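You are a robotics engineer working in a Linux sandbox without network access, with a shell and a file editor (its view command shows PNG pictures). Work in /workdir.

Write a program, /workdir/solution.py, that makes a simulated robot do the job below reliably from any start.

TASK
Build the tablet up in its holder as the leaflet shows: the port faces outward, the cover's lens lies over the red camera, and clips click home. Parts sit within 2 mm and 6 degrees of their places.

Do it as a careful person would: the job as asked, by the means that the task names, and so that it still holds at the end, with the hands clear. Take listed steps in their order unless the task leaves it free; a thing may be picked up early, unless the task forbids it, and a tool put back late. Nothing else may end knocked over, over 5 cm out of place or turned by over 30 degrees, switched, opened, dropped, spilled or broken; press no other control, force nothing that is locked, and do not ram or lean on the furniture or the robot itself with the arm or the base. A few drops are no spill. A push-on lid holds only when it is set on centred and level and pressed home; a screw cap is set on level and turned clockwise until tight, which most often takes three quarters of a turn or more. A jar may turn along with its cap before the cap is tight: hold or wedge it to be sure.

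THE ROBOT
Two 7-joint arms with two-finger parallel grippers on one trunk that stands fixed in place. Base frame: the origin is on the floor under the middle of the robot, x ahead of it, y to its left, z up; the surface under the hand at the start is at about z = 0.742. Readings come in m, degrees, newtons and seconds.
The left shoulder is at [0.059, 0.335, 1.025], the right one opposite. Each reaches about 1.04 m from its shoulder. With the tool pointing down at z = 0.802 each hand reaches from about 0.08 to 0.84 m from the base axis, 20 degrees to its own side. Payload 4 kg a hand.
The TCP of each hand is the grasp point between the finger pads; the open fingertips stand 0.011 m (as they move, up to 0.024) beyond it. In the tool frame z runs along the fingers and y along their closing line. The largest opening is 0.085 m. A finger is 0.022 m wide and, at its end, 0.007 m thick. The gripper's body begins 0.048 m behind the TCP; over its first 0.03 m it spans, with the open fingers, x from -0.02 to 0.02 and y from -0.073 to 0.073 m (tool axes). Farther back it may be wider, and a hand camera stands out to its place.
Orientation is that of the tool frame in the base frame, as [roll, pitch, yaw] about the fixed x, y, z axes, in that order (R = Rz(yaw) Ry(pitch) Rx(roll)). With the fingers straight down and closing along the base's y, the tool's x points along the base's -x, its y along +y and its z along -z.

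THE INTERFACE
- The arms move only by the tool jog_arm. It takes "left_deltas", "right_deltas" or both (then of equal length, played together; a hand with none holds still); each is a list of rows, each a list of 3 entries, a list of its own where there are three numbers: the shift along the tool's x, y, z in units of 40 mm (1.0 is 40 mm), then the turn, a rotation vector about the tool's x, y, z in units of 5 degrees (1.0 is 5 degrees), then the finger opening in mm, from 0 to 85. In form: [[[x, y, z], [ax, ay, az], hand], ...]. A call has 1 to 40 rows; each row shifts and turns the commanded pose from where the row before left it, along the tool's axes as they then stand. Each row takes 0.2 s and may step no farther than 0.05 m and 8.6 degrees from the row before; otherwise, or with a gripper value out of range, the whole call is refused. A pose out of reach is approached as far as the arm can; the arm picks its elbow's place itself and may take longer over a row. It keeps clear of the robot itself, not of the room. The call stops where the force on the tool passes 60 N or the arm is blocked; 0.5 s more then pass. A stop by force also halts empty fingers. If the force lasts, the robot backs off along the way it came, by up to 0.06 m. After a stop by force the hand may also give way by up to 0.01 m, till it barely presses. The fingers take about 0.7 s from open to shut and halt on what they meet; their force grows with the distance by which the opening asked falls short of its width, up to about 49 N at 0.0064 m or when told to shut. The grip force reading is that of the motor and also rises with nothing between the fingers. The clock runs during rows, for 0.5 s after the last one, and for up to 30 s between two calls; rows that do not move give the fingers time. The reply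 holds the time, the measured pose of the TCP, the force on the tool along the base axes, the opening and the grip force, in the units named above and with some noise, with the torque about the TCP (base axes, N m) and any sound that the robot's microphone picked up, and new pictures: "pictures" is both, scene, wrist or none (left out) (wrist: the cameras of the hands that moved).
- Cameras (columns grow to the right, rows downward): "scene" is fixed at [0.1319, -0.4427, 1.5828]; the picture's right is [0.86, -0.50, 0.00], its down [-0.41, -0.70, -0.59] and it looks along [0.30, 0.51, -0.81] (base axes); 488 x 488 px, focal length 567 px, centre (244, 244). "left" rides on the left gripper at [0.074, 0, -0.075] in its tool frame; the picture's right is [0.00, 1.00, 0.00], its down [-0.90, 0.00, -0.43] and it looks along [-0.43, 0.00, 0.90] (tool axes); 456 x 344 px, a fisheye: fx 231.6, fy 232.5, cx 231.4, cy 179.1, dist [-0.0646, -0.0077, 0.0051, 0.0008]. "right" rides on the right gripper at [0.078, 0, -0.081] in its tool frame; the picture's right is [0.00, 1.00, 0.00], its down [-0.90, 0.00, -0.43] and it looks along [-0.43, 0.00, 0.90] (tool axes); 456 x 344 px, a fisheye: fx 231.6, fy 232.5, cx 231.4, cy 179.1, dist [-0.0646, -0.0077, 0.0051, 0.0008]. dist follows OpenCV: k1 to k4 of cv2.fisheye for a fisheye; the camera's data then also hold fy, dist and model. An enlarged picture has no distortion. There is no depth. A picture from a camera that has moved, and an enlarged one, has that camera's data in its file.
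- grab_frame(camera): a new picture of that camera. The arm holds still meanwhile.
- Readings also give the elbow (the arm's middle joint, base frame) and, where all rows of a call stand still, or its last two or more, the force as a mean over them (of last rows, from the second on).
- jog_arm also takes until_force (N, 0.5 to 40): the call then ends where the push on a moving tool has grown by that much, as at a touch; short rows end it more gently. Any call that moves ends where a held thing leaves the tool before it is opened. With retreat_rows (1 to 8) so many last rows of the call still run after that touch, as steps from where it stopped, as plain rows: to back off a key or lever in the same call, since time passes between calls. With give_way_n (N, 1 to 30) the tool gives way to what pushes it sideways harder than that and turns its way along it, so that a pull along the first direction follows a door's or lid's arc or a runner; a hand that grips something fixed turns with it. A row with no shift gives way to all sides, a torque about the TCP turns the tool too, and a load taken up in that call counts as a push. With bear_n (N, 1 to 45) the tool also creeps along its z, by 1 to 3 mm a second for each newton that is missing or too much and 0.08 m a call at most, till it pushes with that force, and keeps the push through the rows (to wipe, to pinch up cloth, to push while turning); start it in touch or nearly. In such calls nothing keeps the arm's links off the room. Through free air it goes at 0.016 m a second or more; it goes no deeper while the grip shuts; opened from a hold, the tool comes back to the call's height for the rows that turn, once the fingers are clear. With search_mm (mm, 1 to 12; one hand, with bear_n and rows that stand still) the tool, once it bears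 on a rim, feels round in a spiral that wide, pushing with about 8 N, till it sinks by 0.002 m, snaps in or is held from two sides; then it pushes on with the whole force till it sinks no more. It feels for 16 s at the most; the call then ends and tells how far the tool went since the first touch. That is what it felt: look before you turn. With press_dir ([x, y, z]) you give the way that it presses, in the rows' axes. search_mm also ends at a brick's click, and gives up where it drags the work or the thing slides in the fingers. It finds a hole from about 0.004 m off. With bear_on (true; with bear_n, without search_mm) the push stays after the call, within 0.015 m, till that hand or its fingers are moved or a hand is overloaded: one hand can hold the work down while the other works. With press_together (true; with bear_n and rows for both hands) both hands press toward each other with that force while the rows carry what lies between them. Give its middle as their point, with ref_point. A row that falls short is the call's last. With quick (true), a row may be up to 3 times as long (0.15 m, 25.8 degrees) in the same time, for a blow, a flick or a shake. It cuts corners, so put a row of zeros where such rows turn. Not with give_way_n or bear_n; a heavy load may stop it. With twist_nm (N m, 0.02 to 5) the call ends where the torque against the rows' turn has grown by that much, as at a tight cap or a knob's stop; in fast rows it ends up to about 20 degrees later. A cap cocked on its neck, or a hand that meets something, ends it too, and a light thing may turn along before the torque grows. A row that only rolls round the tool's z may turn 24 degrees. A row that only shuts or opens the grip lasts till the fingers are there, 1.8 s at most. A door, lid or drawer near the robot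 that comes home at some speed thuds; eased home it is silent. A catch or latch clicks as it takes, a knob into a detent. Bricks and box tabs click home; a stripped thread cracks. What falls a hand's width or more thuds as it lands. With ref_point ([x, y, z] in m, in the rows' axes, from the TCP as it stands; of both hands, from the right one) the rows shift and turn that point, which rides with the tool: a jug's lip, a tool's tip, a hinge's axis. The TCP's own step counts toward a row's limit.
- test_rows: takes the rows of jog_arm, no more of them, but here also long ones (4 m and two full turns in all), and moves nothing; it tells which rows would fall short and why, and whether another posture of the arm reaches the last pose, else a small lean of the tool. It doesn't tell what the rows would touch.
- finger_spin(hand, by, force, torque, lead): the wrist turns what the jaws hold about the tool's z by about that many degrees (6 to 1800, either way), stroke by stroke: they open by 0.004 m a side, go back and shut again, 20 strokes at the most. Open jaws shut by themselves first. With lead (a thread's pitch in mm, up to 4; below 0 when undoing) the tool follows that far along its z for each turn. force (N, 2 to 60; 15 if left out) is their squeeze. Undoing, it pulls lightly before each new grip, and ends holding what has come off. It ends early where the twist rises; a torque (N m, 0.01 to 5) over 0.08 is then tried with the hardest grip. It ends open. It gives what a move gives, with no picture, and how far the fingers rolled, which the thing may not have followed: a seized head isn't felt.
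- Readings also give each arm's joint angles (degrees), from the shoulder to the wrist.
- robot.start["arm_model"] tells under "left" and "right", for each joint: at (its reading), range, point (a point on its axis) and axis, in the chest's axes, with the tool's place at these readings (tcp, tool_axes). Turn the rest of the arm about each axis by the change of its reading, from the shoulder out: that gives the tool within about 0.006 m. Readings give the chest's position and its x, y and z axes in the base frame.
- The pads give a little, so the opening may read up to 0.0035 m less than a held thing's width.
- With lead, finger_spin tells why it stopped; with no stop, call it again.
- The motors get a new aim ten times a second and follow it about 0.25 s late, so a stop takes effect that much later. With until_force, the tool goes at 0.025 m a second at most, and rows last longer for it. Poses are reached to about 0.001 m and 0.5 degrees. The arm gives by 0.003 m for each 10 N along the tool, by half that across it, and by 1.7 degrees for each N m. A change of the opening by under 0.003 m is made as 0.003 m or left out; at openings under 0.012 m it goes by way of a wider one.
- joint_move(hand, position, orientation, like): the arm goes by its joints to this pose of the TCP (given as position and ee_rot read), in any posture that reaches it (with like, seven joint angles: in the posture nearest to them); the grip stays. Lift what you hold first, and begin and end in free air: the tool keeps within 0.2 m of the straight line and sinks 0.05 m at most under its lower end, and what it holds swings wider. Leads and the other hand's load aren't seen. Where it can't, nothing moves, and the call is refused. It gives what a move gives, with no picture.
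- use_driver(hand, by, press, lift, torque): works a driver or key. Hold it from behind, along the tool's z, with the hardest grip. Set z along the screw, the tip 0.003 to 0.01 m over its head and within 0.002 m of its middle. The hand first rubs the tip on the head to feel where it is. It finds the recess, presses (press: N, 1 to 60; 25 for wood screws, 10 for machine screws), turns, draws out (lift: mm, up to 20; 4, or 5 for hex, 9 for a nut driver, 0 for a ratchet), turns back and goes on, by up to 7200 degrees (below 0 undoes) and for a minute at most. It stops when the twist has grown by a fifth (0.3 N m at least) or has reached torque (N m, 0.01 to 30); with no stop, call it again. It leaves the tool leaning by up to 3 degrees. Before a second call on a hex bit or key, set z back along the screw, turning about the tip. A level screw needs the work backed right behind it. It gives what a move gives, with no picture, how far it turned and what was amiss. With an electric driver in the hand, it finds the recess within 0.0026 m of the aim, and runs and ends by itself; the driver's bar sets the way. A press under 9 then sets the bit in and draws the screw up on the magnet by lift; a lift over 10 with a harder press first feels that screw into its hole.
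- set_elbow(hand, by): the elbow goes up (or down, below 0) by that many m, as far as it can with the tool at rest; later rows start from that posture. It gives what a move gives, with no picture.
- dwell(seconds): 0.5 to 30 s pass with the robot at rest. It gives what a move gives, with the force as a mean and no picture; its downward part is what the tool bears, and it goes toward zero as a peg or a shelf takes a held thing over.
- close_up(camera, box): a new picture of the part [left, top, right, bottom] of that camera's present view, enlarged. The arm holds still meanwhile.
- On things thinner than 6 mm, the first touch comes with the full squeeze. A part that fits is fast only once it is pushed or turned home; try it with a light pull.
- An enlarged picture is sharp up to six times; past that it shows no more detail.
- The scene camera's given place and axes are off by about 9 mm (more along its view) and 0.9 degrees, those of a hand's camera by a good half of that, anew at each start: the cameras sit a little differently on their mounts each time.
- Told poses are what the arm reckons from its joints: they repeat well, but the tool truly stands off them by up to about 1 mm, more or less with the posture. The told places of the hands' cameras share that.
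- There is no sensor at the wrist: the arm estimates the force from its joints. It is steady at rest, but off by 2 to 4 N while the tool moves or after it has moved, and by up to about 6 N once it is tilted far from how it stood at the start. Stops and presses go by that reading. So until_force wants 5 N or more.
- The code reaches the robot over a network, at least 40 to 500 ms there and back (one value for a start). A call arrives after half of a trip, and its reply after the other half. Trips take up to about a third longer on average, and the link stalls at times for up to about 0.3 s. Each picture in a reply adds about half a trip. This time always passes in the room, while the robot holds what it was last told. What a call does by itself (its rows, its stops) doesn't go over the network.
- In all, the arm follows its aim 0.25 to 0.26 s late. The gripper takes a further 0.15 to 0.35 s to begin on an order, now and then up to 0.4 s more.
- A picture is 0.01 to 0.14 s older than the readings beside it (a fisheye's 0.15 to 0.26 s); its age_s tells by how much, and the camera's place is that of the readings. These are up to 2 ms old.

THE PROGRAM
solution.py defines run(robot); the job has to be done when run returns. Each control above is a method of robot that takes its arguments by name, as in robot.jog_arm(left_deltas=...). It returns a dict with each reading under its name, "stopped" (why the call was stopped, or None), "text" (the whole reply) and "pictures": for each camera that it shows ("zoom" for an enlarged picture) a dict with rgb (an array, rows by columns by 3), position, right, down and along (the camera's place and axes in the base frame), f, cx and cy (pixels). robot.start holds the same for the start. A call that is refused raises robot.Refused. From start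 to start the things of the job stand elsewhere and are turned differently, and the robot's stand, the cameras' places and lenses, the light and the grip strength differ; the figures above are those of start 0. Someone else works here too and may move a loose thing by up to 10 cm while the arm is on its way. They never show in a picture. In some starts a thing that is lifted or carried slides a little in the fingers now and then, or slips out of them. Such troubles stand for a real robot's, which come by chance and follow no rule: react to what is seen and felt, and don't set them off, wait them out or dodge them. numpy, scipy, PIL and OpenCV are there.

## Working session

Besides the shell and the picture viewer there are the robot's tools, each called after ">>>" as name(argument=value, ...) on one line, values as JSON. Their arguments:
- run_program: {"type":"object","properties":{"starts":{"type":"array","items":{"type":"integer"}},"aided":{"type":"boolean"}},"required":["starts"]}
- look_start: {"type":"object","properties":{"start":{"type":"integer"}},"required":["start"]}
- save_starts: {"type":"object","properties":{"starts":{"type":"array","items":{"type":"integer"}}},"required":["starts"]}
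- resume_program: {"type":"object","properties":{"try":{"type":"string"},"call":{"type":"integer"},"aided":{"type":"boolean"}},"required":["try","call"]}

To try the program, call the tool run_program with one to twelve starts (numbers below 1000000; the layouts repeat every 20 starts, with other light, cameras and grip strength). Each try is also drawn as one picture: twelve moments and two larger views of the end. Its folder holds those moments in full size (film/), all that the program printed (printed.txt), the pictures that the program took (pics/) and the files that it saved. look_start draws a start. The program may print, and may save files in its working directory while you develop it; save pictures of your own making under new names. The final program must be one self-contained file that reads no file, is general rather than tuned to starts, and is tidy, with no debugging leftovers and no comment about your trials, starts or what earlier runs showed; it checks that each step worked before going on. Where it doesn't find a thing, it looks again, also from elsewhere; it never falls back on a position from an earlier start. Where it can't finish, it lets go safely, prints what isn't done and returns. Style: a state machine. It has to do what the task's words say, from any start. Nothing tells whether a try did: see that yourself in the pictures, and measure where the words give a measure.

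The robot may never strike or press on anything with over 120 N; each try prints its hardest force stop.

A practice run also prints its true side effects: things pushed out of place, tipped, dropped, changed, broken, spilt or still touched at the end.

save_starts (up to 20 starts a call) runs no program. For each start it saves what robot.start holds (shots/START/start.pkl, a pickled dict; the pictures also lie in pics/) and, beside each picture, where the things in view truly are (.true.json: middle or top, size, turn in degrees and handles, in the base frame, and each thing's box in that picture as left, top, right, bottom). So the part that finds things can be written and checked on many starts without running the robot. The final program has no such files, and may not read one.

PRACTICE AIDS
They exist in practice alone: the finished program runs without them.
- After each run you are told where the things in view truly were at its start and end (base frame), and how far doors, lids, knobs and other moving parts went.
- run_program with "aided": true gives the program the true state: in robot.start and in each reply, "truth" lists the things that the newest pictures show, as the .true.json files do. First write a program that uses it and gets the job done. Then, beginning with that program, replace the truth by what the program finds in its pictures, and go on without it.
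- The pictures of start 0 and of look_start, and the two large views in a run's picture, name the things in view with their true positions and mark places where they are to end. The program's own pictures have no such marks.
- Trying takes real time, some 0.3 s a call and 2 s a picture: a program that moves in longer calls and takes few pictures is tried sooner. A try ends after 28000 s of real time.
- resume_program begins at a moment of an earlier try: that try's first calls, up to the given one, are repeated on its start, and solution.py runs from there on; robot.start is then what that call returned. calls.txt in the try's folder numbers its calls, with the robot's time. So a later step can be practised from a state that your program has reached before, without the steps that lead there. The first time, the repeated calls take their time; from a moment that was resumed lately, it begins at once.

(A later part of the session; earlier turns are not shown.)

```bash
cd /workdir && sed -n 305,462p src/g_job.py
```

```text
    def crowding(self, points, level):
        """How much there is at these points that rises over that level."""
        return np.mean(highest(self.scene, points) > level + 0.5) + self.bench.clutter(points)

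    def open_ground(self, step, hindrance=lambda way: 0):
        """A direction in which the part can slide into the open and that was not tried yet, and where it ends."""
        model, at = self.part.model, self.at
        underside, around = apply(at, model.footprint(-0.5, 2)), model.footprint(13, 2)
        places = []
        for angle in range(0, 360, step):
            way = apply(pose(yaw=yaw_of(at) + angle), (1, 0, 0))
            tried = [earlier for origin, earlier in self.slides if apart(origin, at) < 8]
            cost = hindrance(way) + sum(max(0.0, way @ earlier) ** 2 for earlier in tried)
            for distance in range(4, 57, 4):
                shift = pose(*(distance * way))
                if self.mat.overhang(apply(shift, underside)) > self.mat.overhang(underside):
                    break
                if headroom(self.scene, shift, underside) > max(1.0, headroom(self.scene, np.eye(4), underside)):
                    break
                place = self.resting(shift @ at)
                crowded = self.crowding(apply(place, around), place[2, 3])
                snagged = sum(grip.covers(apply(shift, underside)) for grip in self.failed_grips)
                back = sum(apart(origin, place) < 12 for origin, _ in self.slides)
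                if self.arm_nearest(place).exposure(lifted(place, 30)) < 10:
                    places.append((cost + crowded + snagged + back + 0.002 * distance, way, shift @ levelled(at)))
        if not places:
            raise Setback('it is hemmed in')
        _, way, goal = min(places, key=lambda place: place[0])
        self.slides.append((at, way))
        return way, goal

    def way_to_free(self):
        """How a part that cannot be gripped is moved: flat on the mat it is mostly shoved, otherwise mostly nudged."""
        on_mat = apply(self.at, self.part.model.corners)[:, 2].min() < self.mat_level + 2.5
        flat, for_a_change = tilt_of(self.at) < 8, self.freeings % 3 == 2
        self.freeings, self.failed_grips = self.freeings + 1, self.failed_grips[1:]
        return State.SHOVE if on_mat and flat != for_a_change else State.NUDGE

    def seek_at(self, at):
        """Ends a detour that has left the part there."""
        self.at, self.failed_grips, self.pressed = at, [], False
        self.leads.insert(0, self.resting(at))
        self.detours += 1
        return State.FIND if self.setbacks + self.detours <= MAX_SETBACKS else State.FINISH

    # The states.

    def set_up(self):
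        guess = None
        self.arm.park()
        for arm in self.arms:
            self.use(arm)
            calibrate(arm, spot_tablet(arm) if guess is None else guess)
            guess = arm.tablet
        self.bench = Bench(mat_colour(self.arm))
        self.take_views(SURVEY_TILES[0], 8)
        self.mat = Mat(self.bench.colour, [picture for picture, _, _ in self.views], self.arm.tablet)
        return State.CHOOSE

    def take_views(self, tiles, yaw):
        views = []
        for arm in sorted(self.arms, key=lambda a: a is not self.arm):
            self.use(arm)
            for x, y in tiles:
                middle = np.array([x, y * arm.sign, self.mat_level])
                arm.travel(arm.nearest(arm.viewpoint(middle, 310, yaw * arm.sign, 8)), CRUISE, opening=85)
                views.append((arm.look(middle, 140), middle, 150))
                self.bench.note(*views[-1])
        self.views, self.known_leads = views, {}

    def choose(self):
        todo = [part for part in PARTS if part not in self.done]
        if not todo:
            return State.FINISH
        if todo[0].model is COVER and self.part is not todo[0] and self.inspections < 3:
            return State.INSPECT
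        self.begin(todo[0])
        if self.part in self.shaken:
            self.at = self.arm.tablet @ self.part.slot
            self.leads = [self.at]
            return State.FIND
        if self.part.model not in self.known_leads:
            self.known_leads[self.part.model] = self.gather_leads(self.views)[:3]
        self.leads = self.known_leads[self.part.model]
        return State.FIND

    def survey(self):
        """Looks over the whole table again, each time from other places."""
        self.surveys += 1
        if self.surveys == MAX_SURVEYS:
            self.blanks = []
        if self.surveys > MAX_SURVEYS:
            print(f'{self.part.name}: not found')
            return State.FINISH
        self.take_views(SURVEY_TILES[self.surveys % 2], 8 + 25 * self.surveys)
        self.leads = self.known_leads[self.part.model] = self.gather_leads(self.views)[:5]
        return State.FIND

    def find(self):
        """Follows the leads; where the first one fails, it looks round it before going on."""
        self.part, self.glances = self.lies[0], []
        while self.leads:
            lead = self.leads.pop(0)
            if self.follow(lead):
                return State.PRESS if not self.pressed and self.seated() else State.APPROACH
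            if not self.glances:
                self.glance_at(lead if self.lost_at is None else self.resting(self.lost_at))
                self.leads[:0] = self.gather_leads(self.glances)[:2]
        return State.RUMMAGE if self.surveys or self.at is not None else State.SURVEY

    def rummage(self):
        """Looks whether the part has tumbled on to another face, first of all near where it was lost."""
        last_seen = [self.resting(at) for at in (self.lost_at, self.at) if at is not None][:1]
        for self.part in self.lies[1:]:
            leads = self.gather_leads(self.views if self.surveys else self.glances)
            near = [lead for lead in leads if last_seen and apart(lead, last_seen[0]) < 90]
            if any(map(self.follow, near[:2] + last_seen + leads[:self.surveys])):
                return State.APPROACH
        self.part = self.lies[0]
        return State.SURVEY

    def approach(self):
        """Hovers over the grip and takes a close look, till that look no longer changes the grip."""
        model = self.part.model
        for looks in range(3):
            grip = self.best_grip(self.at, self.arms)
            if grip is None or len(self.failed_grips) > MAX_FAILED_GRIPS:
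                return self.way_to_free()
            if looks and grip.arm is self.arm and self.arm.miss(raised(grip.hand, HOVER)) < 12:
                break
            self.grip, arm = grip, self.use(grip.arm)
            arm.travel(raised(grip.hand, HOVER), CRUISE - 30, opening=grip.width + SPREAD)
            at, support = self.sight_lying(arm.look(self.middle(self.at), model.radius + 8))
            corners = apply(at, model.corners)[:, 2]
            if support < self.part.proof - 0.2 or corners.min() < self.mat_level - 4.5:
                self.failed_grips.append(grip)
                raise Setback('it is not seen there from close by')
            self.at = at if np.ptp(corners) > 2.2 + model.radius / 40 else levelled(at)
        self.grip = grip
        return State.PICK

    def pick(self):
        """Feels for the ground beside the part, closes at the planned height and lifts."""
        grip, arm = self.grip, self.use(self.grip.arm)
        self.failed_grips.append(grip)
        hand, source = grip.hand, grip.source
        if arm.miss(raised(hand, HOVER)) > 1.5:
            arm.travel(raised(hand, HOVER), CRUISE - 30, opening=grip.width + SPREAD)
        if arm.move(raised(hand, HOVER - 2), raised(hand, grip.bite + 4), step=5, until_force=8):
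            raise Setback('a finger met something on the way down')
        shorter = tip_depth(grip.width) - tip_depth(grip.width + SPREAD)
        felt = arm.feel(raised(hand, -(grip.room + shorter + 6 if grip.room < 4.5 else 0)))
        if felt is not None:
            error = felt + shorter + grip.room - hand[2, 3]
            on_ground = apply(arm.at, pads(arm.width, arm.width))[:, 2].min() < self.mat_level + 0.8
            if error < (1.8 if on_ground else 1.2):
                hand, source = lifted(hand, error), lifted(source, error)
            elif error - grip.room < grip.bite - 0.5:
```

```bash
cd /workdir && cat src/c_vision.py
```

```text
# -------------------------------------------------------------------- vision

WIDE, NARROW = (2.4, 1.6, 1.0, 0.6, 0.5), (0.8, 0.6, 0.5)      # how far edges are sought, round by round


class Picture:
    """A picture with its camera's frame (x right, y down, z along), colours evened out by `gain`."""

    def __init__(self, data, mount=np.eye(4), gain=1.0):
        self.data, self.gain = data, gain
        axes = Rotation.from_matrix(np.c_[data['right'], data['down'], data['along']]).as_matrix()
        self.told = frame(axes, 1000 * np.asarray(data['position']))
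        self.camera = self.told @ mount
        self.image = cv2.GaussianBlur(np.float32(data['rgb'] * gain), (0, 0), 0.8)
        self.blockers = []

    @property
    def eye(self):
        return self.camera[:3, 3]

    def project(self, points, camera=None):
        camera, d = self.camera if camera is None else camera, self.data
        q = (points - camera[:3, 3]) @ camera[:3, :3]
        if d.get('model') == 'fisheye':
            r = np.hypot(q[..., 0], q[..., 1])
            angle = np.arctan2(r, q[..., 2])
            scale = angle * np.polyval([*d['dist'][::-1], 1], angle ** 2) / np.maximum(r, 1e-9)
        else:
            scale = 1 / np.maximum(q[..., 2], 1e-3)
        focal = np.array([d['f'], d.get('fy', d['f'])])
        return q[..., :2] * scale[..., None] * focal + (d['cx'], d['cy'])

    def scale(self, point):
        """Pixels for each millimetre at that point."""
        return self.data['f'] / max((point - self.eye) @ self.camera[:3, 2], 1.0)

    def inside(self, pixels, margin=2):
        rows, columns = self.image.shape[:2]
        return ((pixels > margin) & (pixels < (columns - margin, rows - margin))).all(-1)

    def sample(self, pixels):
        at = np.float32(pixels - 0.5)
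        return cv2.remap(self.image, at[..., 0], at[..., 1], cv2.INTER_LINEAR,
                         borderMode=cv2.BORDER_REPLICATE)


def likeness(image, colour, shade=0.55):
    """From 0 to 1, how well each pixel fits a colour whose brightness varies by `shade`."""
    colour = np.float32(colour)
    total, wanted = image.sum(-1, keepdims=True) + 45, colour.sum() + 45
    hue = (((image + 15) / total - (colour + 15) / wanted) ** 2).sum(-1) / 0.085 ** 2
    light = (np.log(total[..., 0] / wanted) / shade) ** 2
    return np.float32(1 / (1 + (hue + light) ** 2))


def edge_field(image, floor):
    """The edges' direction as a doubled-angle vector whose length saturates at 1."""
    root = np.sqrt(image + 4)
    gx, gy = (cv2.Sobel(root, cv2.CV_32F, *axis, scale=0.125) for axis in ((1, 0), (0, 1)))
    xx, yy, xy = (cv2.GaussianBlur(p.sum(-1), (0, 0), 0.6) for p in (gx * gx, gy * gy, gx * gy))
    return np.dstack([xx - yy, 2 * xy]) / (xx + yy + floor ** 2)[..., None]


class Plan:
    """Part of a picture, redrawn as the plane z = 0 of `base` looks from above."""

    def __init__(self, picture, base, half, density):
        self.picture, self.base, self.density = picture, base, density
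        self.counts = np.ceil(np.broadcast_to(half, 2) * density).astype(int)
        grid = lattice(*(np.arange(-n, n + 1) / density for n in self.counts))
        pixels = picture.project(apply(base, grid))
        self.seen = picture.inside(pixels)
        shrink = picture.scale(base[:3, 3]) / density
        source = picture.image
        if shrink > 1.5:
            source = cv2.GaussianBlur(source, (0, 0), 0.45 * shrink)
        at = np.float32(pixels - 0.5)
        self.image = cv2.remap(source, at[..., 0], at[..., 1], cv2.INTER_LINEAR,
                               borderMode=cv2.BORDER_REPLICATE)
        self.edges = np.float32(edge_field(self.image, 0.3) * self.seen[..., None])
        self.colours = {}

    def colour(self, name):
        if name not in self.colours:
            self.colours[name] = likeness(self.image, COLOURS[name], METALS.get(name, 0.55)) * self.seen
        return self.colours[name]

    def match(self, model, yaw, ray):
        """How well the model, turned by yaw and seen along the ray, fits at each pixel."""
        turn = pose(z=-model.face, yaw=yaw)
        counts = np.ceil((abs(turn[:2, :2]) @ model.size / 2 + 2) * self.density + 2).astype(int)
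        grid = lattice(*(np.arange(-n, n + 1) / self.density for n in counts))
        rays = np.tile(ray, (grid.size // 3, 1))
        index, _, on_top = cast([(model, turn)], grid.reshape(-1, 3) - 100 * rays, rays)
        index, on_top = index.reshape(grid.shape[:2]), on_top.reshape(grid.shape[:2])
        names = np.array([s.colour for s in model.solids] + [''])[index]
        shades = np.float32([COLOURS[s.colour] for s in model.solids] + [(0, 255, 255)])[index]
        edges = np.float32(edge_field(cv2.GaussianBlur(shades, (0, 0), 0.6), 1.0))
        crosswise = edges @ (np.cos(np.radians(2 * yaw)), np.sin(np.radians(2 * yaw))) > 0
        sides = [edges * mask[..., None] / np.linalg.norm(edges[mask], axis=1).sum()
                 for mask in (crosswise, ~crosswise)]

        def spread(image, kernel):
            border = counts[1], counts[1], counts[0], counts[0]
            return cv2.matchTemplate(cv2.copyMakeBorder(image, *border, cv2.BORDER_CONSTANT),
                                     kernel, cv2.TM_CCORR)

        colours, weights = 0.0, 0.0
        for name in sorted(set(names[on_top]) - {'', 'glass'}):
            patch = np.float32((names == name) & on_top)
            weight = np.sqrt(patch.sum())
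            colours = colours + weight * np.log(spread(self.colour(name), patch / patch.sum()).clip(0) + 0.03)
            weights += weight
        return np.sqrt(np.prod([spread(self.edges, side).clip(0) for side in sides], 0)) * np.exp(colours / weights)

    def search(self, model, yaws, count=1):
        """The best places of the model in this plane, as (score, frame), the best first."""
        ray = (self.base[:3, 3] - self.picture.eye) @ self.base[:3, :3]
        best, best_yaw = np.zeros(self.seen.shape, np.float32), np.zeros(self.seen.shape)
        for yaw in yaws:
            score = self.match(model, yaw, unit(ray))
            best_yaw[score > best] = yaw
            best = np.maximum(best, score)
        found = []
        for _ in range(count):
            row, column = np.unravel_index(best.argmax(), best.shape)
            x, y = (np.array([column, row]) - self.counts) / self.density
            found.append((float(best[row, column]), self.base @ pose(x, y, -model.face, best_yaw[row, column])))
            cv2.circle(best, (int(column), int(row)), int(0.6 * model.size.min() * self.density), 0, -1)
        return found


class Edges:
    """Those edges of a model that a picture should show, and where they are found in it."""

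    def __init__(self, picture, model, at, others=()):
        self.picture = picture
        scene = [(model, at), *others, *picture.blockers]
        names = np.array([s.colour for m, _ in scene for s in m.solids] + [''])
        shades = np.float32([COLOURS.get(name, (0, 0, 0)) for name in names])
        shown = np.flatnonzero(picture.inside(picture.project(apply(at, model.points)), 6))
        points, normals = model.points[shown], model.normals[shown]
        inner, _, inner_top = cast(scene, picture.eye, apply(at, points - 0.3 * normals) - picture.eye)
        outer, _, outer_top = cast(scene, picture.eye, apply(at, points + 0.7 * normals) - picture.eye)
        keep = (inner == model.owners[shown]) & (names[inner] != names[outer]) & (names[outer] != 'finger')
        self.points, self.normals, self.trust = points[keep], normals[keep], model.trust[shown][keep]
        self.within = (shades[inner] * np.where(inner_top, 1, 0.6)[:, None])[keep]
        self.beyond = (shades[outer] * np.where(outer_top, 1, 0.6)[:, None])[keep]
        self.open = (outer < 0)[keep]
        self.signed = (~np.isin(names[inner], list(METALS)) & (inner_top | (names[inner] == 'black')))[keep]
        self.scale = picture.scale(at[:3, 3])

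    def find(self, at, reach):
        """Looks for each edge across its line, up to `reach` mm from where `at` puts it."""
        if not len(self.points):
            self.pixels, self.across, self.weight = np.zeros((0, 2)), np.zeros((0, 2)), np.zeros(0)
            return
        project = self.picture.project
        pixels = project(apply(at, self.points))
        along = project(apply(at, self.points + 0.1 * np.cross((0, 0, 1), self.normals))) - pixels
        outward = project(apply(at, self.points + 0.1 * self.normals)) - pixels
        across = along[:, ::-1] * (1, -1) / np.linalg.norm(along, axis=1, keepdims=True)
        across *= np.sign((across * outward).sum(1, keepdims=True))
        span = max(1.5, reach * self.scale)
        steps = np.arange(-np.ceil(2 * span) - 3, np.ceil(2 * span) + 4) / 2
        profile = self.picture.sample(pixels[:, None] + across[:, None] * steps[:, None])
        change, steps = profile[:, :-4] - profile[:, 4:], steps[2:-2]
        wanted = self.within - np.where(self.open[:, None], profile[:, -1], self.beyond)
        wanted /= np.linalg.norm(wanted, axis=1, keepdims=True) + 1e-6
        strength = np.where(self.signed[:, None], (change * wanted[:, None]).sum(2),
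                            np.linalg.norm(change, axis=2))
        peak = (strength[:, 1:-1] >= strength[:, :-2]) & (strength[:, 1:-1] > strength[:, 2:])
        merit = np.where(peak, strength[:, 1:-1] * (1 - 0.4 * (steps[1:-1] / span) ** 2), 0)
        k, rows = merit.argmax(1) + 1, np.arange(len(pixels))
        before, top, after = (strength[rows, k + shift] for shift in (-1, 0, 1))
        offset = steps[k] + np.clip(0.25 * (before - after) / np.minimum(before - 2 * top + after, -1e-6), -0.3, 0.3)
        self.pixels, self.across = pixels + across * offset[:, None], across
        self.weight = self.trust * np.clip((merit.max(1) - 3) / 8, 0, 1)

    def errors(self, at, camera=None):
        """How far the found edges lie from the model's, in mm."""
        pixels = self.picture.project(apply(at, self.points), camera)
        return ((pixels - self.pixels) * self.across).sum(1) / self.scale

    def residuals(self, at, reach, camera=None):
        """The errors, robustly squashed and so weighed that a picture counts as a few readings."""
        errors, knee = self.errors(at, camera), max(0.3 * reach, 0.35 / self.scale)
        squashed = np.sign(errors) * knee * np.sqrt(np.log1p((errors / knee) ** 2))
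        return squashed * np.sqrt(self.weight * 16 / max(self.trust.sum(), 30)) / 0.08

    def support(self, at, among=True):
        """The share of the edges that are found where the model has them."""
        found = (abs(self.errors(at)) < max(0.3, 0.7 / self.scale)) & (self.weight > 0.2 * self.trust)
        return float((self.trust * found * among).sum() / max(self.trust.sum(), 1e-6))


def unexplained(picture, edges, at, others):
    """Which edge points of a model are seen where the rest of the scene has no edge of its own."""
    inner, middle, outer = (cast(others, picture.eye, apply(at, edges.points + k * edges.normals) - picture.eye)[0]
                            for k in (-1.5, 0, 1.5))
    return (inner == middle) & (middle == outer)


def novelty(picture, model, at, others):
    """The share of the model's edges that the picture shows and that the rest of the scene does not account for."""
    edges = Edges(picture, model, at, others)
    edges.find(at, 0.5)
    return edges.support(at, among=unexplained(picture, edges, at, others))


def is_hollow(picture, model, at):
    """Whether a dark groove runs round just inside the outline, as in a can that lies with its open side up."""
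    top = model.points[:, 2] > 0
    insets = model.normals[top, None] * np.arange(0.2, 3.7, 0.2)[:, None]
    light = picture.sample(picture.project(apply(at, model.points[top, None] - insets))).sum(-1)
    banks = np.minimum(np.maximum.accumulate(light, 1), np.maximum.accumulate(light[:, ::-1], 1)[:, ::-1])
    return np.mean((light / banks)[:, 4:].min(1) < 0.85) > 0.5


def fit(pictures, model, start, sigma, others=(), reaches=WIDE[1:]):
    """Moves a model till its edges lie on those in the pictures.

    `sigma` tells how far it may lie from `start` along and about its own axes.
    Gives the frame and the share of its edges that are confirmed.
    """
    at = start
    for number, reach in enumerate(reaches):
        if number in (0, len(reaches) - 2):
            views = [Edges(p, model, at, others) for p in pictures]
        for view in views:
            view.find(at, reach)

        def residuals(six):
            trial = start @ twist(six)
            return np.concatenate([v.residuals(trial, reach) for v in views] + [six / np.asarray(sigma)])

        at = start @ twist(least_squares(residuals, untwist(inverse(start) @ at), max_nfev=12).x)
    return at, min(view.support(at) for view in views)


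def along_ray(picture, at, rise):
    """The frame that looks the same in the picture but lies higher by `rise`."""
    ray = at[:3, 3] - picture.eye
    return pose(*(ray * rise / ray[2])) @ at


def scan(picture, model, middle, half, count=1, finer=1.0):
    """The likeliest places of a model that lies, turned any way, on the level of `middle`."""
    length = model.size.max()
    density = finer * (1.4 if length < 40 else 0.8 if length < 150 else 0.5)
    yaws = np.arange(0, model.period, min(15, np.degrees(6 / density / length)))
    return Plan(picture, pose(*middle[:2], middle[2] + model.face), half, density).search(model, yaws, count)


def pinpoint(picture, model, guess, rises=(0,)):
    """The best match of a model close to a guess, as (score, frame)."""
    density = min(4, 160 / model.size.max())
    found = [Plan(picture, lifted(along_ray(picture, guess, rise), model.face), model.size / 2 + 8, density)
             .search(model, np.arange(-4, 5) * min(2.5, 80 / model.size.max()))[0] for rise in rises]
    return max(found, key=lambda f: f[0])


def fit_freely(pictures, model, guess, others):
    """Like `fit`, for a thing that may be propped up.

    A small thing is taken as level unless it fits clearly better otherwise; one picture tells little of its height.
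    """
    large = model.radius > 30
    deep, leans = large or len(pictures) > 1, np.where(model.size[::-1] > 10, 3, 0.1)
    sigma = (3, 3, 3 if deep else 0.1, *(leans if large else (0.4, 0.4)), 5)
    at, support = fit(pictures, model, guess, sigma, others, reaches=NARROW)
    if support < 0.85:
        at, support = max((at, support), fit(pictures, model, guess, sigma, others), key=lambda f: f[1])
    best = support + (0.08 if large else 0.15)
    for drop, axis in itertools.product((2, -2, 6, -6), (0, 1)):
        angle = np.degrees(2 * drop / model.size[1 - axis])
        if deep and best < 0.85 and abs(angle) < 25:
            start = guess @ twist(np.eye(6)[3 + axis] * angle)
            trial = fit(pictures, model, start, (3, 3, 3, *leans, 5), others, reaches=WIDE)
            if trial[1] > best:
                (at, support), best = trial, trial[1]
    return at, support


def fit_perched(picture, model, guess, others, ground):
    """Like `fit`, for a thing that lies on another or leans steeply on it."""
    face, underside = pose(z=model.face), model.footprint(0, 2)
    starts = [along_ray(picture, guess, rise) for rise in (6, 10, 21)]
    for lean, way in itertools.product((22, 42), range(0, 360, 45)):
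        start = guess @ face @ twist((0, 0, 0, *apply(pose(yaw=way), (lean, 0, 0)))) @ inverse(face)
        for _ in range(2):
            points = apply(start, underside)
            rise = (np.maximum(highest(others, points), ground) - points[:, 2]).max()
            start = along_ray(picture, start @ face, rise) @ inverse(face)
        if np.ptp(points[:, 2]) < 36:
            starts.append(start)
    return max((fit([picture], model, start, (3, 3, 2, 8, 8, 10), others, reaches=WIDE) for start in starts),
               key=lambda f: f[1])
```

```bash
cd /workdir && cat src/b_models.py src/f_grips.py
```

```text
# ------------------------------------------------------------------- the kit

COLOURS = {
    'black': (52, 51, 51), 'floor': (135, 135, 135), 'cream': (170, 165, 155),
    'white': (192, 187, 177), 'steel': (158, 155, 152), 'gold': (180, 145, 76),
    'red': (154, 55, 51), 'purple': (89, 61, 116), 'blue': (47, 76, 133),
    'glass': (10, 14, 33), 'teal': (48, 130, 127), 'yellow': (196, 165, 51),
    'orange': (198, 112, 48), 'amber': (160, 108, 48), 'green': (52, 92, 60),
    'pale green': (107, 132, 112), 'chrome': (175, 172, 168), 'finger': (30, 30, 30),
}
METALS = {'steel': 0.9, 'gold': 0.9, 'chrome': 0.6}      # how much their brightness varies


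def fence(colour, x, y, w, h, bottom, top, wall, ridge):
    """Four bars round an opening of w by h."""
    dx, dy = (w + wall) / 2, (h + wall) / 2
    bars = [(x + side * dx, y, wall, h + 2 * wall) for side in (-1, 1)]
    bars += [(x, y + side * dy, w + 2 * wall, wall) for side in (-1, 1)]
    return [Solid(colour, *bar, bottom, top, trust=0.5, ridge=ridge) for bar in bars]


def tablet_model():
    """The frame in its holder; the origin is on the frame's floor, the main board's side is +y."""
    pockets = [('black', -81, -30, 22, 36, 4.6), ('black', 81, -30, 22, 36, 4.6), ('red', -78, 42, 15, 15, 4.9),
               ('white', -83, 10, 12, 28, 2.9), ('purple', 64.5, 45, 11, 11, 4.8), ('blue', 85, 33, 18, 24, 4.9),
               ('gold', 81, 5, 13, 13, 4)]
    solids = [Solid('cream', 0, 0, 223.5, 143.5, -12, -3, 5, trust=0.2),
              Solid('floor', 0, 0, 200, 120, -3, 0, trust=0),
              Solid('pale green', 0, 39, 108, 30, 0, radius=1.5)]
    solids += fence('black', 0, 0, 195.6, 115.6, -2.9, 2.4, 4.7, 0.6)
    for colour, x, y, w, h, inset in pockets:
        solids.append(Solid(colour, x, y, w - inset, h - inset, 0, radius=4.4 if colour == 'gold' else 0.8))
        solids += fence('black', x, y, w + 0.5, h + 0.5, 0, 1.4, 2.1, 1.0)
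    for sx, sy in itertools.product((-1, 1), repeat=2):
        for x in (-33, 33):
            solids.append(Solid('black', x + sx * 25.35, -18 + sy * 33.3, 2.2, 12, 0, 1.4, trust=0.5, ridge=1.0))
            solids.append(Solid('black', x + sx * 20.3, -18 + sy * 38.3, 12, 2.2, 0, 1.4, trust=0.5, ridge=1.0))
        solids.append(Solid('black', sx * 98.5, sy * 54, 2.5, 5, 0, 6.5, trust=0))
        solids.append(Solid('black', sx * 94, sy * 58.5, 5, 2.5, 0, 6.5, trust=0))
        solids.append(Solid('cream', sx * 106.5, sy * 53.5, 6, 31, -3, 1, trust=0))
        solids.append(Solid('cream', sx * 90, sy * 66.5, 26, 6, -3, 1, trust=0))
    solids += [Solid('gold', x, 47, 3, 3, 0, 6, 1.5, trust=0) for x in (-50, 50)]
    return Model(solids, face=0.5, step=1.5)


def camera_model(colour, side, height, lens, glass):
    return Model([Solid(colour, 0, 0, side, side, 0, height - 2.1, 1.5, ridge=0.5),
                  Solid('black', 0, 0, lens, lens, height - 1.6, height - 0.6, lens / 2),
                  Solid('glass', 0, 0, glass, glass, height - 0.1, radius=glass / 2, trust=0.2)], 90, step=0.5)


def module_model(colour, top):
    return Model([Solid(colour, 0, 0, 18.1, 13.1, 0, 4.1, 1, ridge=0.4), Solid(top, 0, 0, 10, 6, 4.6)], 180, step=0.6)


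def board_model():
    solids = [Solid('green', 0, 0, 110.1, 30.2, 0, 1.9), Solid('black', 0, 3, 26.2, 13.4, 2, 3.7, trust=0.3)]
    for side, colour in ((-1, 'yellow'), (1, 'teal')):
        solids += fence(colour, side * 31.1, 5.45, 18.9, 14.1, 2, 3.4, 1.2, 0.6)
        solids.append(Solid('gold', side * 33, -11, 12, 4, 2.1, trust=0.5))
    marks = [('white', 16.5, -1.7, 7, 4.2), ('white', 16.5, -6.1, 7.6, 3.2), ('yellow', -25.5, -5.6, 12.3, 5.2),
             ('black', 1.9, -11.5, 3, 2.2)]
    return Model(solids + [Solid(*mark, 2, trust=0.5) for mark in marks], face=2, step=1.0)


def cover_model():
    solids = [Solid('orange', 0, 0, 204.8, 124.6, 0, 7.8, 7), Solid('black', 0, 0, 120, 28, 9, 20.5, 9, trust=0.5),
              Solid('black', -78, 42, 22, 22, 9, 9.6, 4)]
    for side in (-1, 1):
        solids += [Solid('black', side * 35, y, 10, 2.4, 9, 13.7, trust=0.5) for y in (-36.3, -47.7)]
        solids.append(Solid('black', side * 56.5, -42, 2.2, 9, 9, 13, trust=0.3))
    return Model(solids, face=10, step=1.5)


def port_model():
    """The socket points along +x; the printed pads and chips are its clearest marks."""
    solids = [Solid('blue', 0, 0, 17.8, 23.75, 0, 2.5, 1.5, ridge=0.5), Solid('blue', -5.5, 0, 4.7, 22.4, 2.6, 6),
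              Solid('steel', 4.1, 0, 9.4, 8.8, 2.6, 5.6, 0.8, trust=0.3)]
    marks = [('white', 4.8, -9.45, 2, 2.25), ('yellow', -1.4, 6.8, 1.15, 3.4), ('yellow', 6.5, -5.6, 1.4, 2.3),
             ('black', 3.8, 7.3, 1, 3.1), ('black', 1.1, -8.4, 2.2, 2.8)]
    return Model(solids + [Solid(*mark, 3, radius=0.4, trust=1.5) for mark in marks], face=3, step=0.5)


def pen_model():
    """Flat slices through the pen's axis and along its crest; its flanks mirror the ground, but its tips are clear."""
    solids = [Solid('chrome', 0, 0, 95.3, 7.6, 3.65, trust=0.06),
              Solid('chrome', 0, 0, 93.8, 4, 7, trust=0.5, ridge=0.9)]
    for side in (-1, 1):
        solids += [Solid('black', side * x, 0, 2.62, width, 3.65, trust=1.5)
                   for x, width in ((48.95, 6.55), (51.55, 5.5), (54.15, 4.45))]
        solids.append(Solid('black', side * 48.4, 0, 3, 4, 6.9))
    return Model(solids, 180, face=5, step=0.4)


TABLET, BOARD, PORT, COVER, PEN = tablet_model(), board_model(), port_model(), cover_model(), pen_model()
SPEAKER = Model([Solid('black', 0, 0, 22, 36, 0, 6.4, 3, ridge=0.5), Solid('steel', 0, 0, 14, 22, 6.9, radius=3.3),
                 Solid('black', 0, 0, 9, 17, 6.95, radius=3)], 180)
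ANTENNA = Model([Solid('white', 0, 0, 12.2, 28.2, 0, 5.4, 2, ridge=0.5)]
                + [Solid('gold', 0, y, 7, 1.6, 5.9, trust=0.5) for y in (-9, -3, 3, 9)], 180, step=0.6)
MOTOR = Model([Solid('gold', 0, 0, 12.7, 12.7, 0, 5.5, 6.35, ridge=0.5), Solid('steel', 0, 0, 7.2, 7.2, 6, radius=3.6)],
              15, step=0.5)
LARGE_CAMERA, SMALL_CAMERA = camera_model('red', 15, 8, 11.4, 7.4), camera_model('purple', 11, 7, 8.4, 5.4)
MODEM, READER = module_model('teal', 'black'), module_model('yellow', 'steel')
SHIELD = Model([Solid('steel', 0, 0, 29.8, 16.9, 0, 4, 1, ridge=0.5)], 180)
BATTERY = Model([Solid('black', 0, 0, 48, 66, 0, 5.2, 2, ridge=0.7), Solid('amber', 0, 37.1, 48, 8.2, 0, 1.7),
                 Solid('gold', 0, 37, 12, 4, 2.1, trust=0.3), Solid('white', 0, -25.3, 44, 9, 5.9)], step=1.2)
BRIDGE = Model([Solid('orange', 0, 0, 14.1, 17.1, 0, 3.4, 1, ridge=0.5)]
               + [Solid('steel', 0, y, 10, 4.5, 4) for y in (-5, 5)], 180, step=0.6)


@dataclass(eq=False)
class Part:
    """A step of the leaflet: what goes where, and how it is handled."""

    name: str
    model: Model
    place: tuple              # x, y and z of its underside in the tablet
    widths: tuple             # across x and across y; None where it is not gripped that way
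    rim: float                # height of the gripped faces
    top: float                # height at which it is pressed
    clip: float = 0.0         # how high its clips hold it till they click
    drop: float = 0.8         # how far it may fall into its place
    lowest: float = -1.2      # the fingertips stay above this height on it
    proof: float = 0.55       # the share of its edges that has to be seen
    host: Model = None        # the loose part that bears its socket
    rolls: int = 0            # of a stand-in: the quarter turns that bring the part back on to its feet

    @property
    def slot(self):
        return pose(*self.place)

    @property
    def thin(self):
        """Whether it is too low for the flats of upright fingers."""
        return self.rim < 3


PARTS = [
    Part('left speaker', SPEAKER, (-81, -30, 0), (22, 36), 7, 7),
    Part('right speaker', SPEAKER, (81, -30, 0), (22, 36), 7, 7),
    Part('large camera', LARGE_CAMERA, (-78, 42, 0), (15, 15), 6.4, 8),
    Part('antenna', ANTENNA, (-83, 10, 0), (12, 28), 6, 6),
    Part('small camera', SMALL_CAMERA, (64.5, 45, 0), (11, 11), 5.4, 7),
    Part('port board', PORT, (85, 33, 0), (17.5, 23), 5.7, 5.8, proof=0.5),
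    Part('vibration motor', MOTOR, (81, 5, 0), (12.6, 12.6), 6, 6),
    Part('main board', BOARD, (0, 39.5, 0), (None, 30), 2, 4.4, drop=4.5, proof=0.5),
    Part('modem', MODEM, (31, 45, 2), (18, 13), 4.5, 4.8, clip=1.5, host=BOARD),
    Part('card reader', READER, (-31, 45, 2), (18, 13), 4.5, 4.8, clip=1.5, host=BOARD),
    Part('shield can', SHIELD, (0, 42.5, 2), (30, 17), 4.5, 4.6, clip=1.5, host=BOARD),
    Part('left battery', BATTERY, (-33, -22, 0), (48, 66), 6, 6),
    Part('right battery', BATTERY, (33, -22, 0), (48, 66), 6, 6),
    Part('left bridge', BRIDGE, (-33, 21.5, 2.4), (14, 17), 4, 4.3, clip=1.5),
    Part('right bridge', BRIDGE, (33, 21.5, 2.4), (14, 17), 4, 4.3, clip=1.5),
    Part('cover', COVER, (0, 0, 3), (None, 28), 22, 22, clip=0.9, lowest=11.5),
    Part('pen', PEN, (0, -42, 12.2), (None, 7.6), 4.6, 7.6, clip=1.5, proof=0.5),
]


def stand_ins(part):
    """The plain blocks that a small part looks like when it has tumbled on to its back, its side or its end."""
    if part.model.radius > 30:
        return []
    body, (width, length) = part.model.solids[0], part.widths
    back = Model([Solid(body.colour, 0, 0, width, length, 0, part.top - 0.5, body.radius, ridge=0.5)],
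                 min(180, part.model.period), step=0.6)
    lies = [replace(part, model=back, rim=part.top, rolls=2)]
    for height, span in sorted({(width, length), (length, width)}):
        upended = Model([Solid(body.colour, 0, 0, part.rim, span, height - 0.5, radius=0.5, ridge=0.5)], 180, step=0.6)
        lies.append(replace(part, model=upended, widths=(None, span), rim=height, top=height, rolls=1))
    return lies


def assembly(parts):
    """The tablet with these parts in their places."""
    return Model(TABLET.solids + [s.moved(*p.place) for p in parts for s in p.model.solids], face=0.5, step=1.2)


# --------------------------------------------------------------------- grips

SPREAD = 5.5              # the fingers come down this much wider than the part
CHAMFER = 1.5             # of the fingertips
PITCH = 25.0              # a hand that leans so far takes a thin plate with the corners of its fingertips


def release(width):
    """The opening that lets go of a part."""
    return max(width + 3.5, 13.0)


def pitched(at, pitch):
    return at @ twist((0, 0, 0, 0, pitch, 0))


def raised(hand, by):
    """The hand that much higher, moved in the plane of its pads."""
    across = hand[:3, 1]
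    up = (0, 0, 1) - across[2] * across
    return pose(*(by * up / up[2])) @ hand


def on_corners(spot, pitch, width):
    """The hand that leans away from its camera with the lower corners of its fingertips at that spot."""
    return pitched(spot, pitch) @ pose(-FINGER_HALF * np.sign(pitch), 0, tip_depth(width))


class Bench:
    """A map of the table with a cell for each millimetre: 0 is bare mat, 1 is taken or unseen."""

    def __init__(self, colour):
        self.colour = colour      # of the mat
        self.busy = np.ones((1600, 1100), np.float32)

    def cells(self, points):
        x, y = np.clip(np.round(points[..., :2]) + (0, 800), 0, (1099, 1599)).astype(int).reshape(-1, 2).T
        return y, x

    def note(self, picture, middle, half):
        plan = Plan(picture, pose(*np.round(middle[:2]), TABLE_Z + 3), half, 1.0)
        busy = (np.linalg.norm(plan.edges, axis=2) ** 2 + 1 - likeness(plan.image, self.colour)) / 2
        grid = apply(plan.base, lattice(*(np.arange(-n, n + 1) for n in plan.counts)))
        self.busy[self.cells(grid[plan.seen])] = busy[plan.seen]

    def vacate(self, model, at):
        """Notes that a part was taken from there: the mat is bare now, unless something propped the part up."""
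        propped = apply(at, model.corners)[:, 2].max() > TABLE_Z + 3.5
        self.busy[self.cells(apply(at, model.footprint(14 if propped else 4, 0.6)))] = propped

    def clutter(self, points, weights=1.0):
        return float(np.mean(self.busy[self.cells(points)] * weights))


@dataclass
class Grip:
    """A way of taking a part from where it lies."""

    arm: Arm
    source: np.ndarray        # the part's frame, of those that its symmetry allows
    hand: np.ndarray          # where the hand closes
    width: float
    room: float               # between the fingertips and the ground
    bite: float               # how far the flats of the pads overlap the part
    direct: bool              # whether the part can go into its place as held
    cost: float = 0.0

    def footprint(self):
        """Points under and beside the open fingertips, and how low the fingers come at each: 1 is the lowest."""
        points = apply(self.hand, pads(self.width + 5, self.width + 3) * (1, 1, 0) - (0, 0, tip_depth(self.width)))
        return points, np.clip(1 - (points[:, 2] - points[:, 2].min()) / 8, 0, 1)

    def covers(self, points):
        """The share of the points that lie under the open fingertips."""
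        x, y, _ = abs(apply(inverse(self.hand), points)).T
        return np.mean((x < FINGER_HALF + 2) & (y < self.width / 2 + 12) & (y > self.width / 2))


def clearance_needed(part, built, held, width, margin=0.3):
    """How high over its place the part still is when the fingers that hold it meet something."""
    return headroom([(built, np.eye(4))], part.slot @ inverse(held), pads(width, release(width), margin))


def hand_poses(part, at, pitch):
    """Ways of setting the fingertips square beside the part, down to its underside.

    With each comes the height that the pads lose where their corners stand beyond the flat of the part's side.
    """
    model, sign, slope = part.model, np.sign(pitch), np.tan(np.radians(abs(pitch)))
    for axis, flip, step, turn in itertools.product([k for k in (0, 1) if part.widths[k]], (0, 180), range(-3, 4),
                                                    range(0, 360, max(45, model.period))):
        source, width, length = at @ pose(yaw=turn), part.widths[axis], model.size[1 - axis]
        flat = length / 2 - model.solids[0].radius
        offset, lead = step * np.clip(length / 12, 2.5, 9), min(2.0, flat + 0.7)
        top = source @ pose(yaw=90 - 90 * axis + flip) @ pose(offset, 0, part.rim)
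        across, along = top[:3, 1], unit(np.cross(top[:3, 1], (0, 0, 1)))
        spot = frame(np.c_[along, across, np.cross(along, across)], top[:3, 3]) @ pose(sign * lead, 0, -part.rim)
        corner = sign * offset + lead
        loss = max(0.0, (corner - flat) * slope, (-corner - flat) / slope) if pitch else 0.0
        if tilt_of(spot) < 38:
            yield source, on_corners(spot, pitch, width), width, tilt_of(spot), abs(step), loss


def grips_at_pitch(part, at, arms, built, mat, pitch):
    tablet = arms[0].tablet
    level, lowest = tablet[2, 3] - FLOOR_RISE, apply(at, part.model.corners)[:, 2].min()
    surface, dip = (lowest, mat.dip(at[:3, 3])) if lowest < level + 2.2 else (level, 0.0)
    scene = [(built, tablet)] + [(BATTERY, at)] * (part.model is BATTERY)      # a finger may stand on its flap
    upright, lean = tilt_of(at) < 18 and not part.rolls and pitch >= 0, abs(pitch)
    chamfer = CHAMFER * (np.cos(np.radians(lean)) - np.sin(np.radians(lean)))

    def in_reach(arm, hand):
        return arm.reaches(hand) and arm.reaches(lifted(hand, 50))

    for source, hand, width, bank, offset, loss in hand_poses(part, at, pitch):
        able = [arm for arm in arms if in_reach(arm, hand)]
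        if not able or loss > part.rim - chamfer:
            continue
        tips = apply(hand, pads(width, width + SPREAD, 0))
        surely, maybe = ((surface + np.maximum(0, dip - mat.dip(tips, margin)) - tips[:, 2]).max()
                         for margin in (-1.2, 1.2))
        ground = max(maybe, headroom(scene, hand, pads(width, width + SPREAD, 0.8)))
        deepest = max(part.lowest, ground + (0 if part.thin and pitch else 0.4))
        options = [(False, deepest, 3.0)]
        for margin, penalty in ((2.2, 0.0), (1.0, 1.0)) if upright and maybe - surely < 0.6 else ():
            needed = clearance_needed(part, built, inverse(hand) @ source, width, margin)
            options.append((True, max(deepest, needed - max(part.drop, part.clip) + 0.5), penalty))
        for arm, (direct, rise, penalty) in itertools.product(able, options):
            closing, bite = raised(hand, rise), part.rim - rise / np.cos(np.radians(bank)) - chamfer - loss
            stops = [closing] + [arm.tablet @ part.slot @ inverse(source) @ closing] * direct
            if bite > 0 and in_reach(arm, stops[-1]):
                shallow = 8 * (1.2 - bite) if part.thin else 4 * (0.9 - bite)
                cost = (penalty + max(0.0, shallow) - min(bite, 2.5) + 0.15 * offset + 0.03 * bank
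                        + (-0.1 if part.rolls else 0.02) * width + (0.02 if part.thin else 0.08) * lean
                        + 0.05 * sum(map(arm.exposure, stops)) + 2 * sum(map(arm.doubt, stops))
                        + np.mean([arm.wind(stop) + apart(stop, pose(*arm.shoulder)) for stop in stops]) / 500)
                yield Grip(arm, source, closing, width, rise - ground, bite, direct, cost)


def possible_grips(part, at, arms, built, mat, cramped=False):
    """The grips that the known surroundings and the arms' reach allow; the hand leans only where it has to."""
    grips = []
    for pitches in ((0, PITCH),) if part.thin else ((0,), (PITCH / 2, PITCH)):
        if cramped or mat.dip(at[:3, 3]) or not grips:
            grips += [grip for pitch in pitches for grip in grips_at_pitch(part, at, arms, built, mat, pitch)]
    return grips or list(grips_at_pitch(part, at, arms, built, mat, -PITCH))
```

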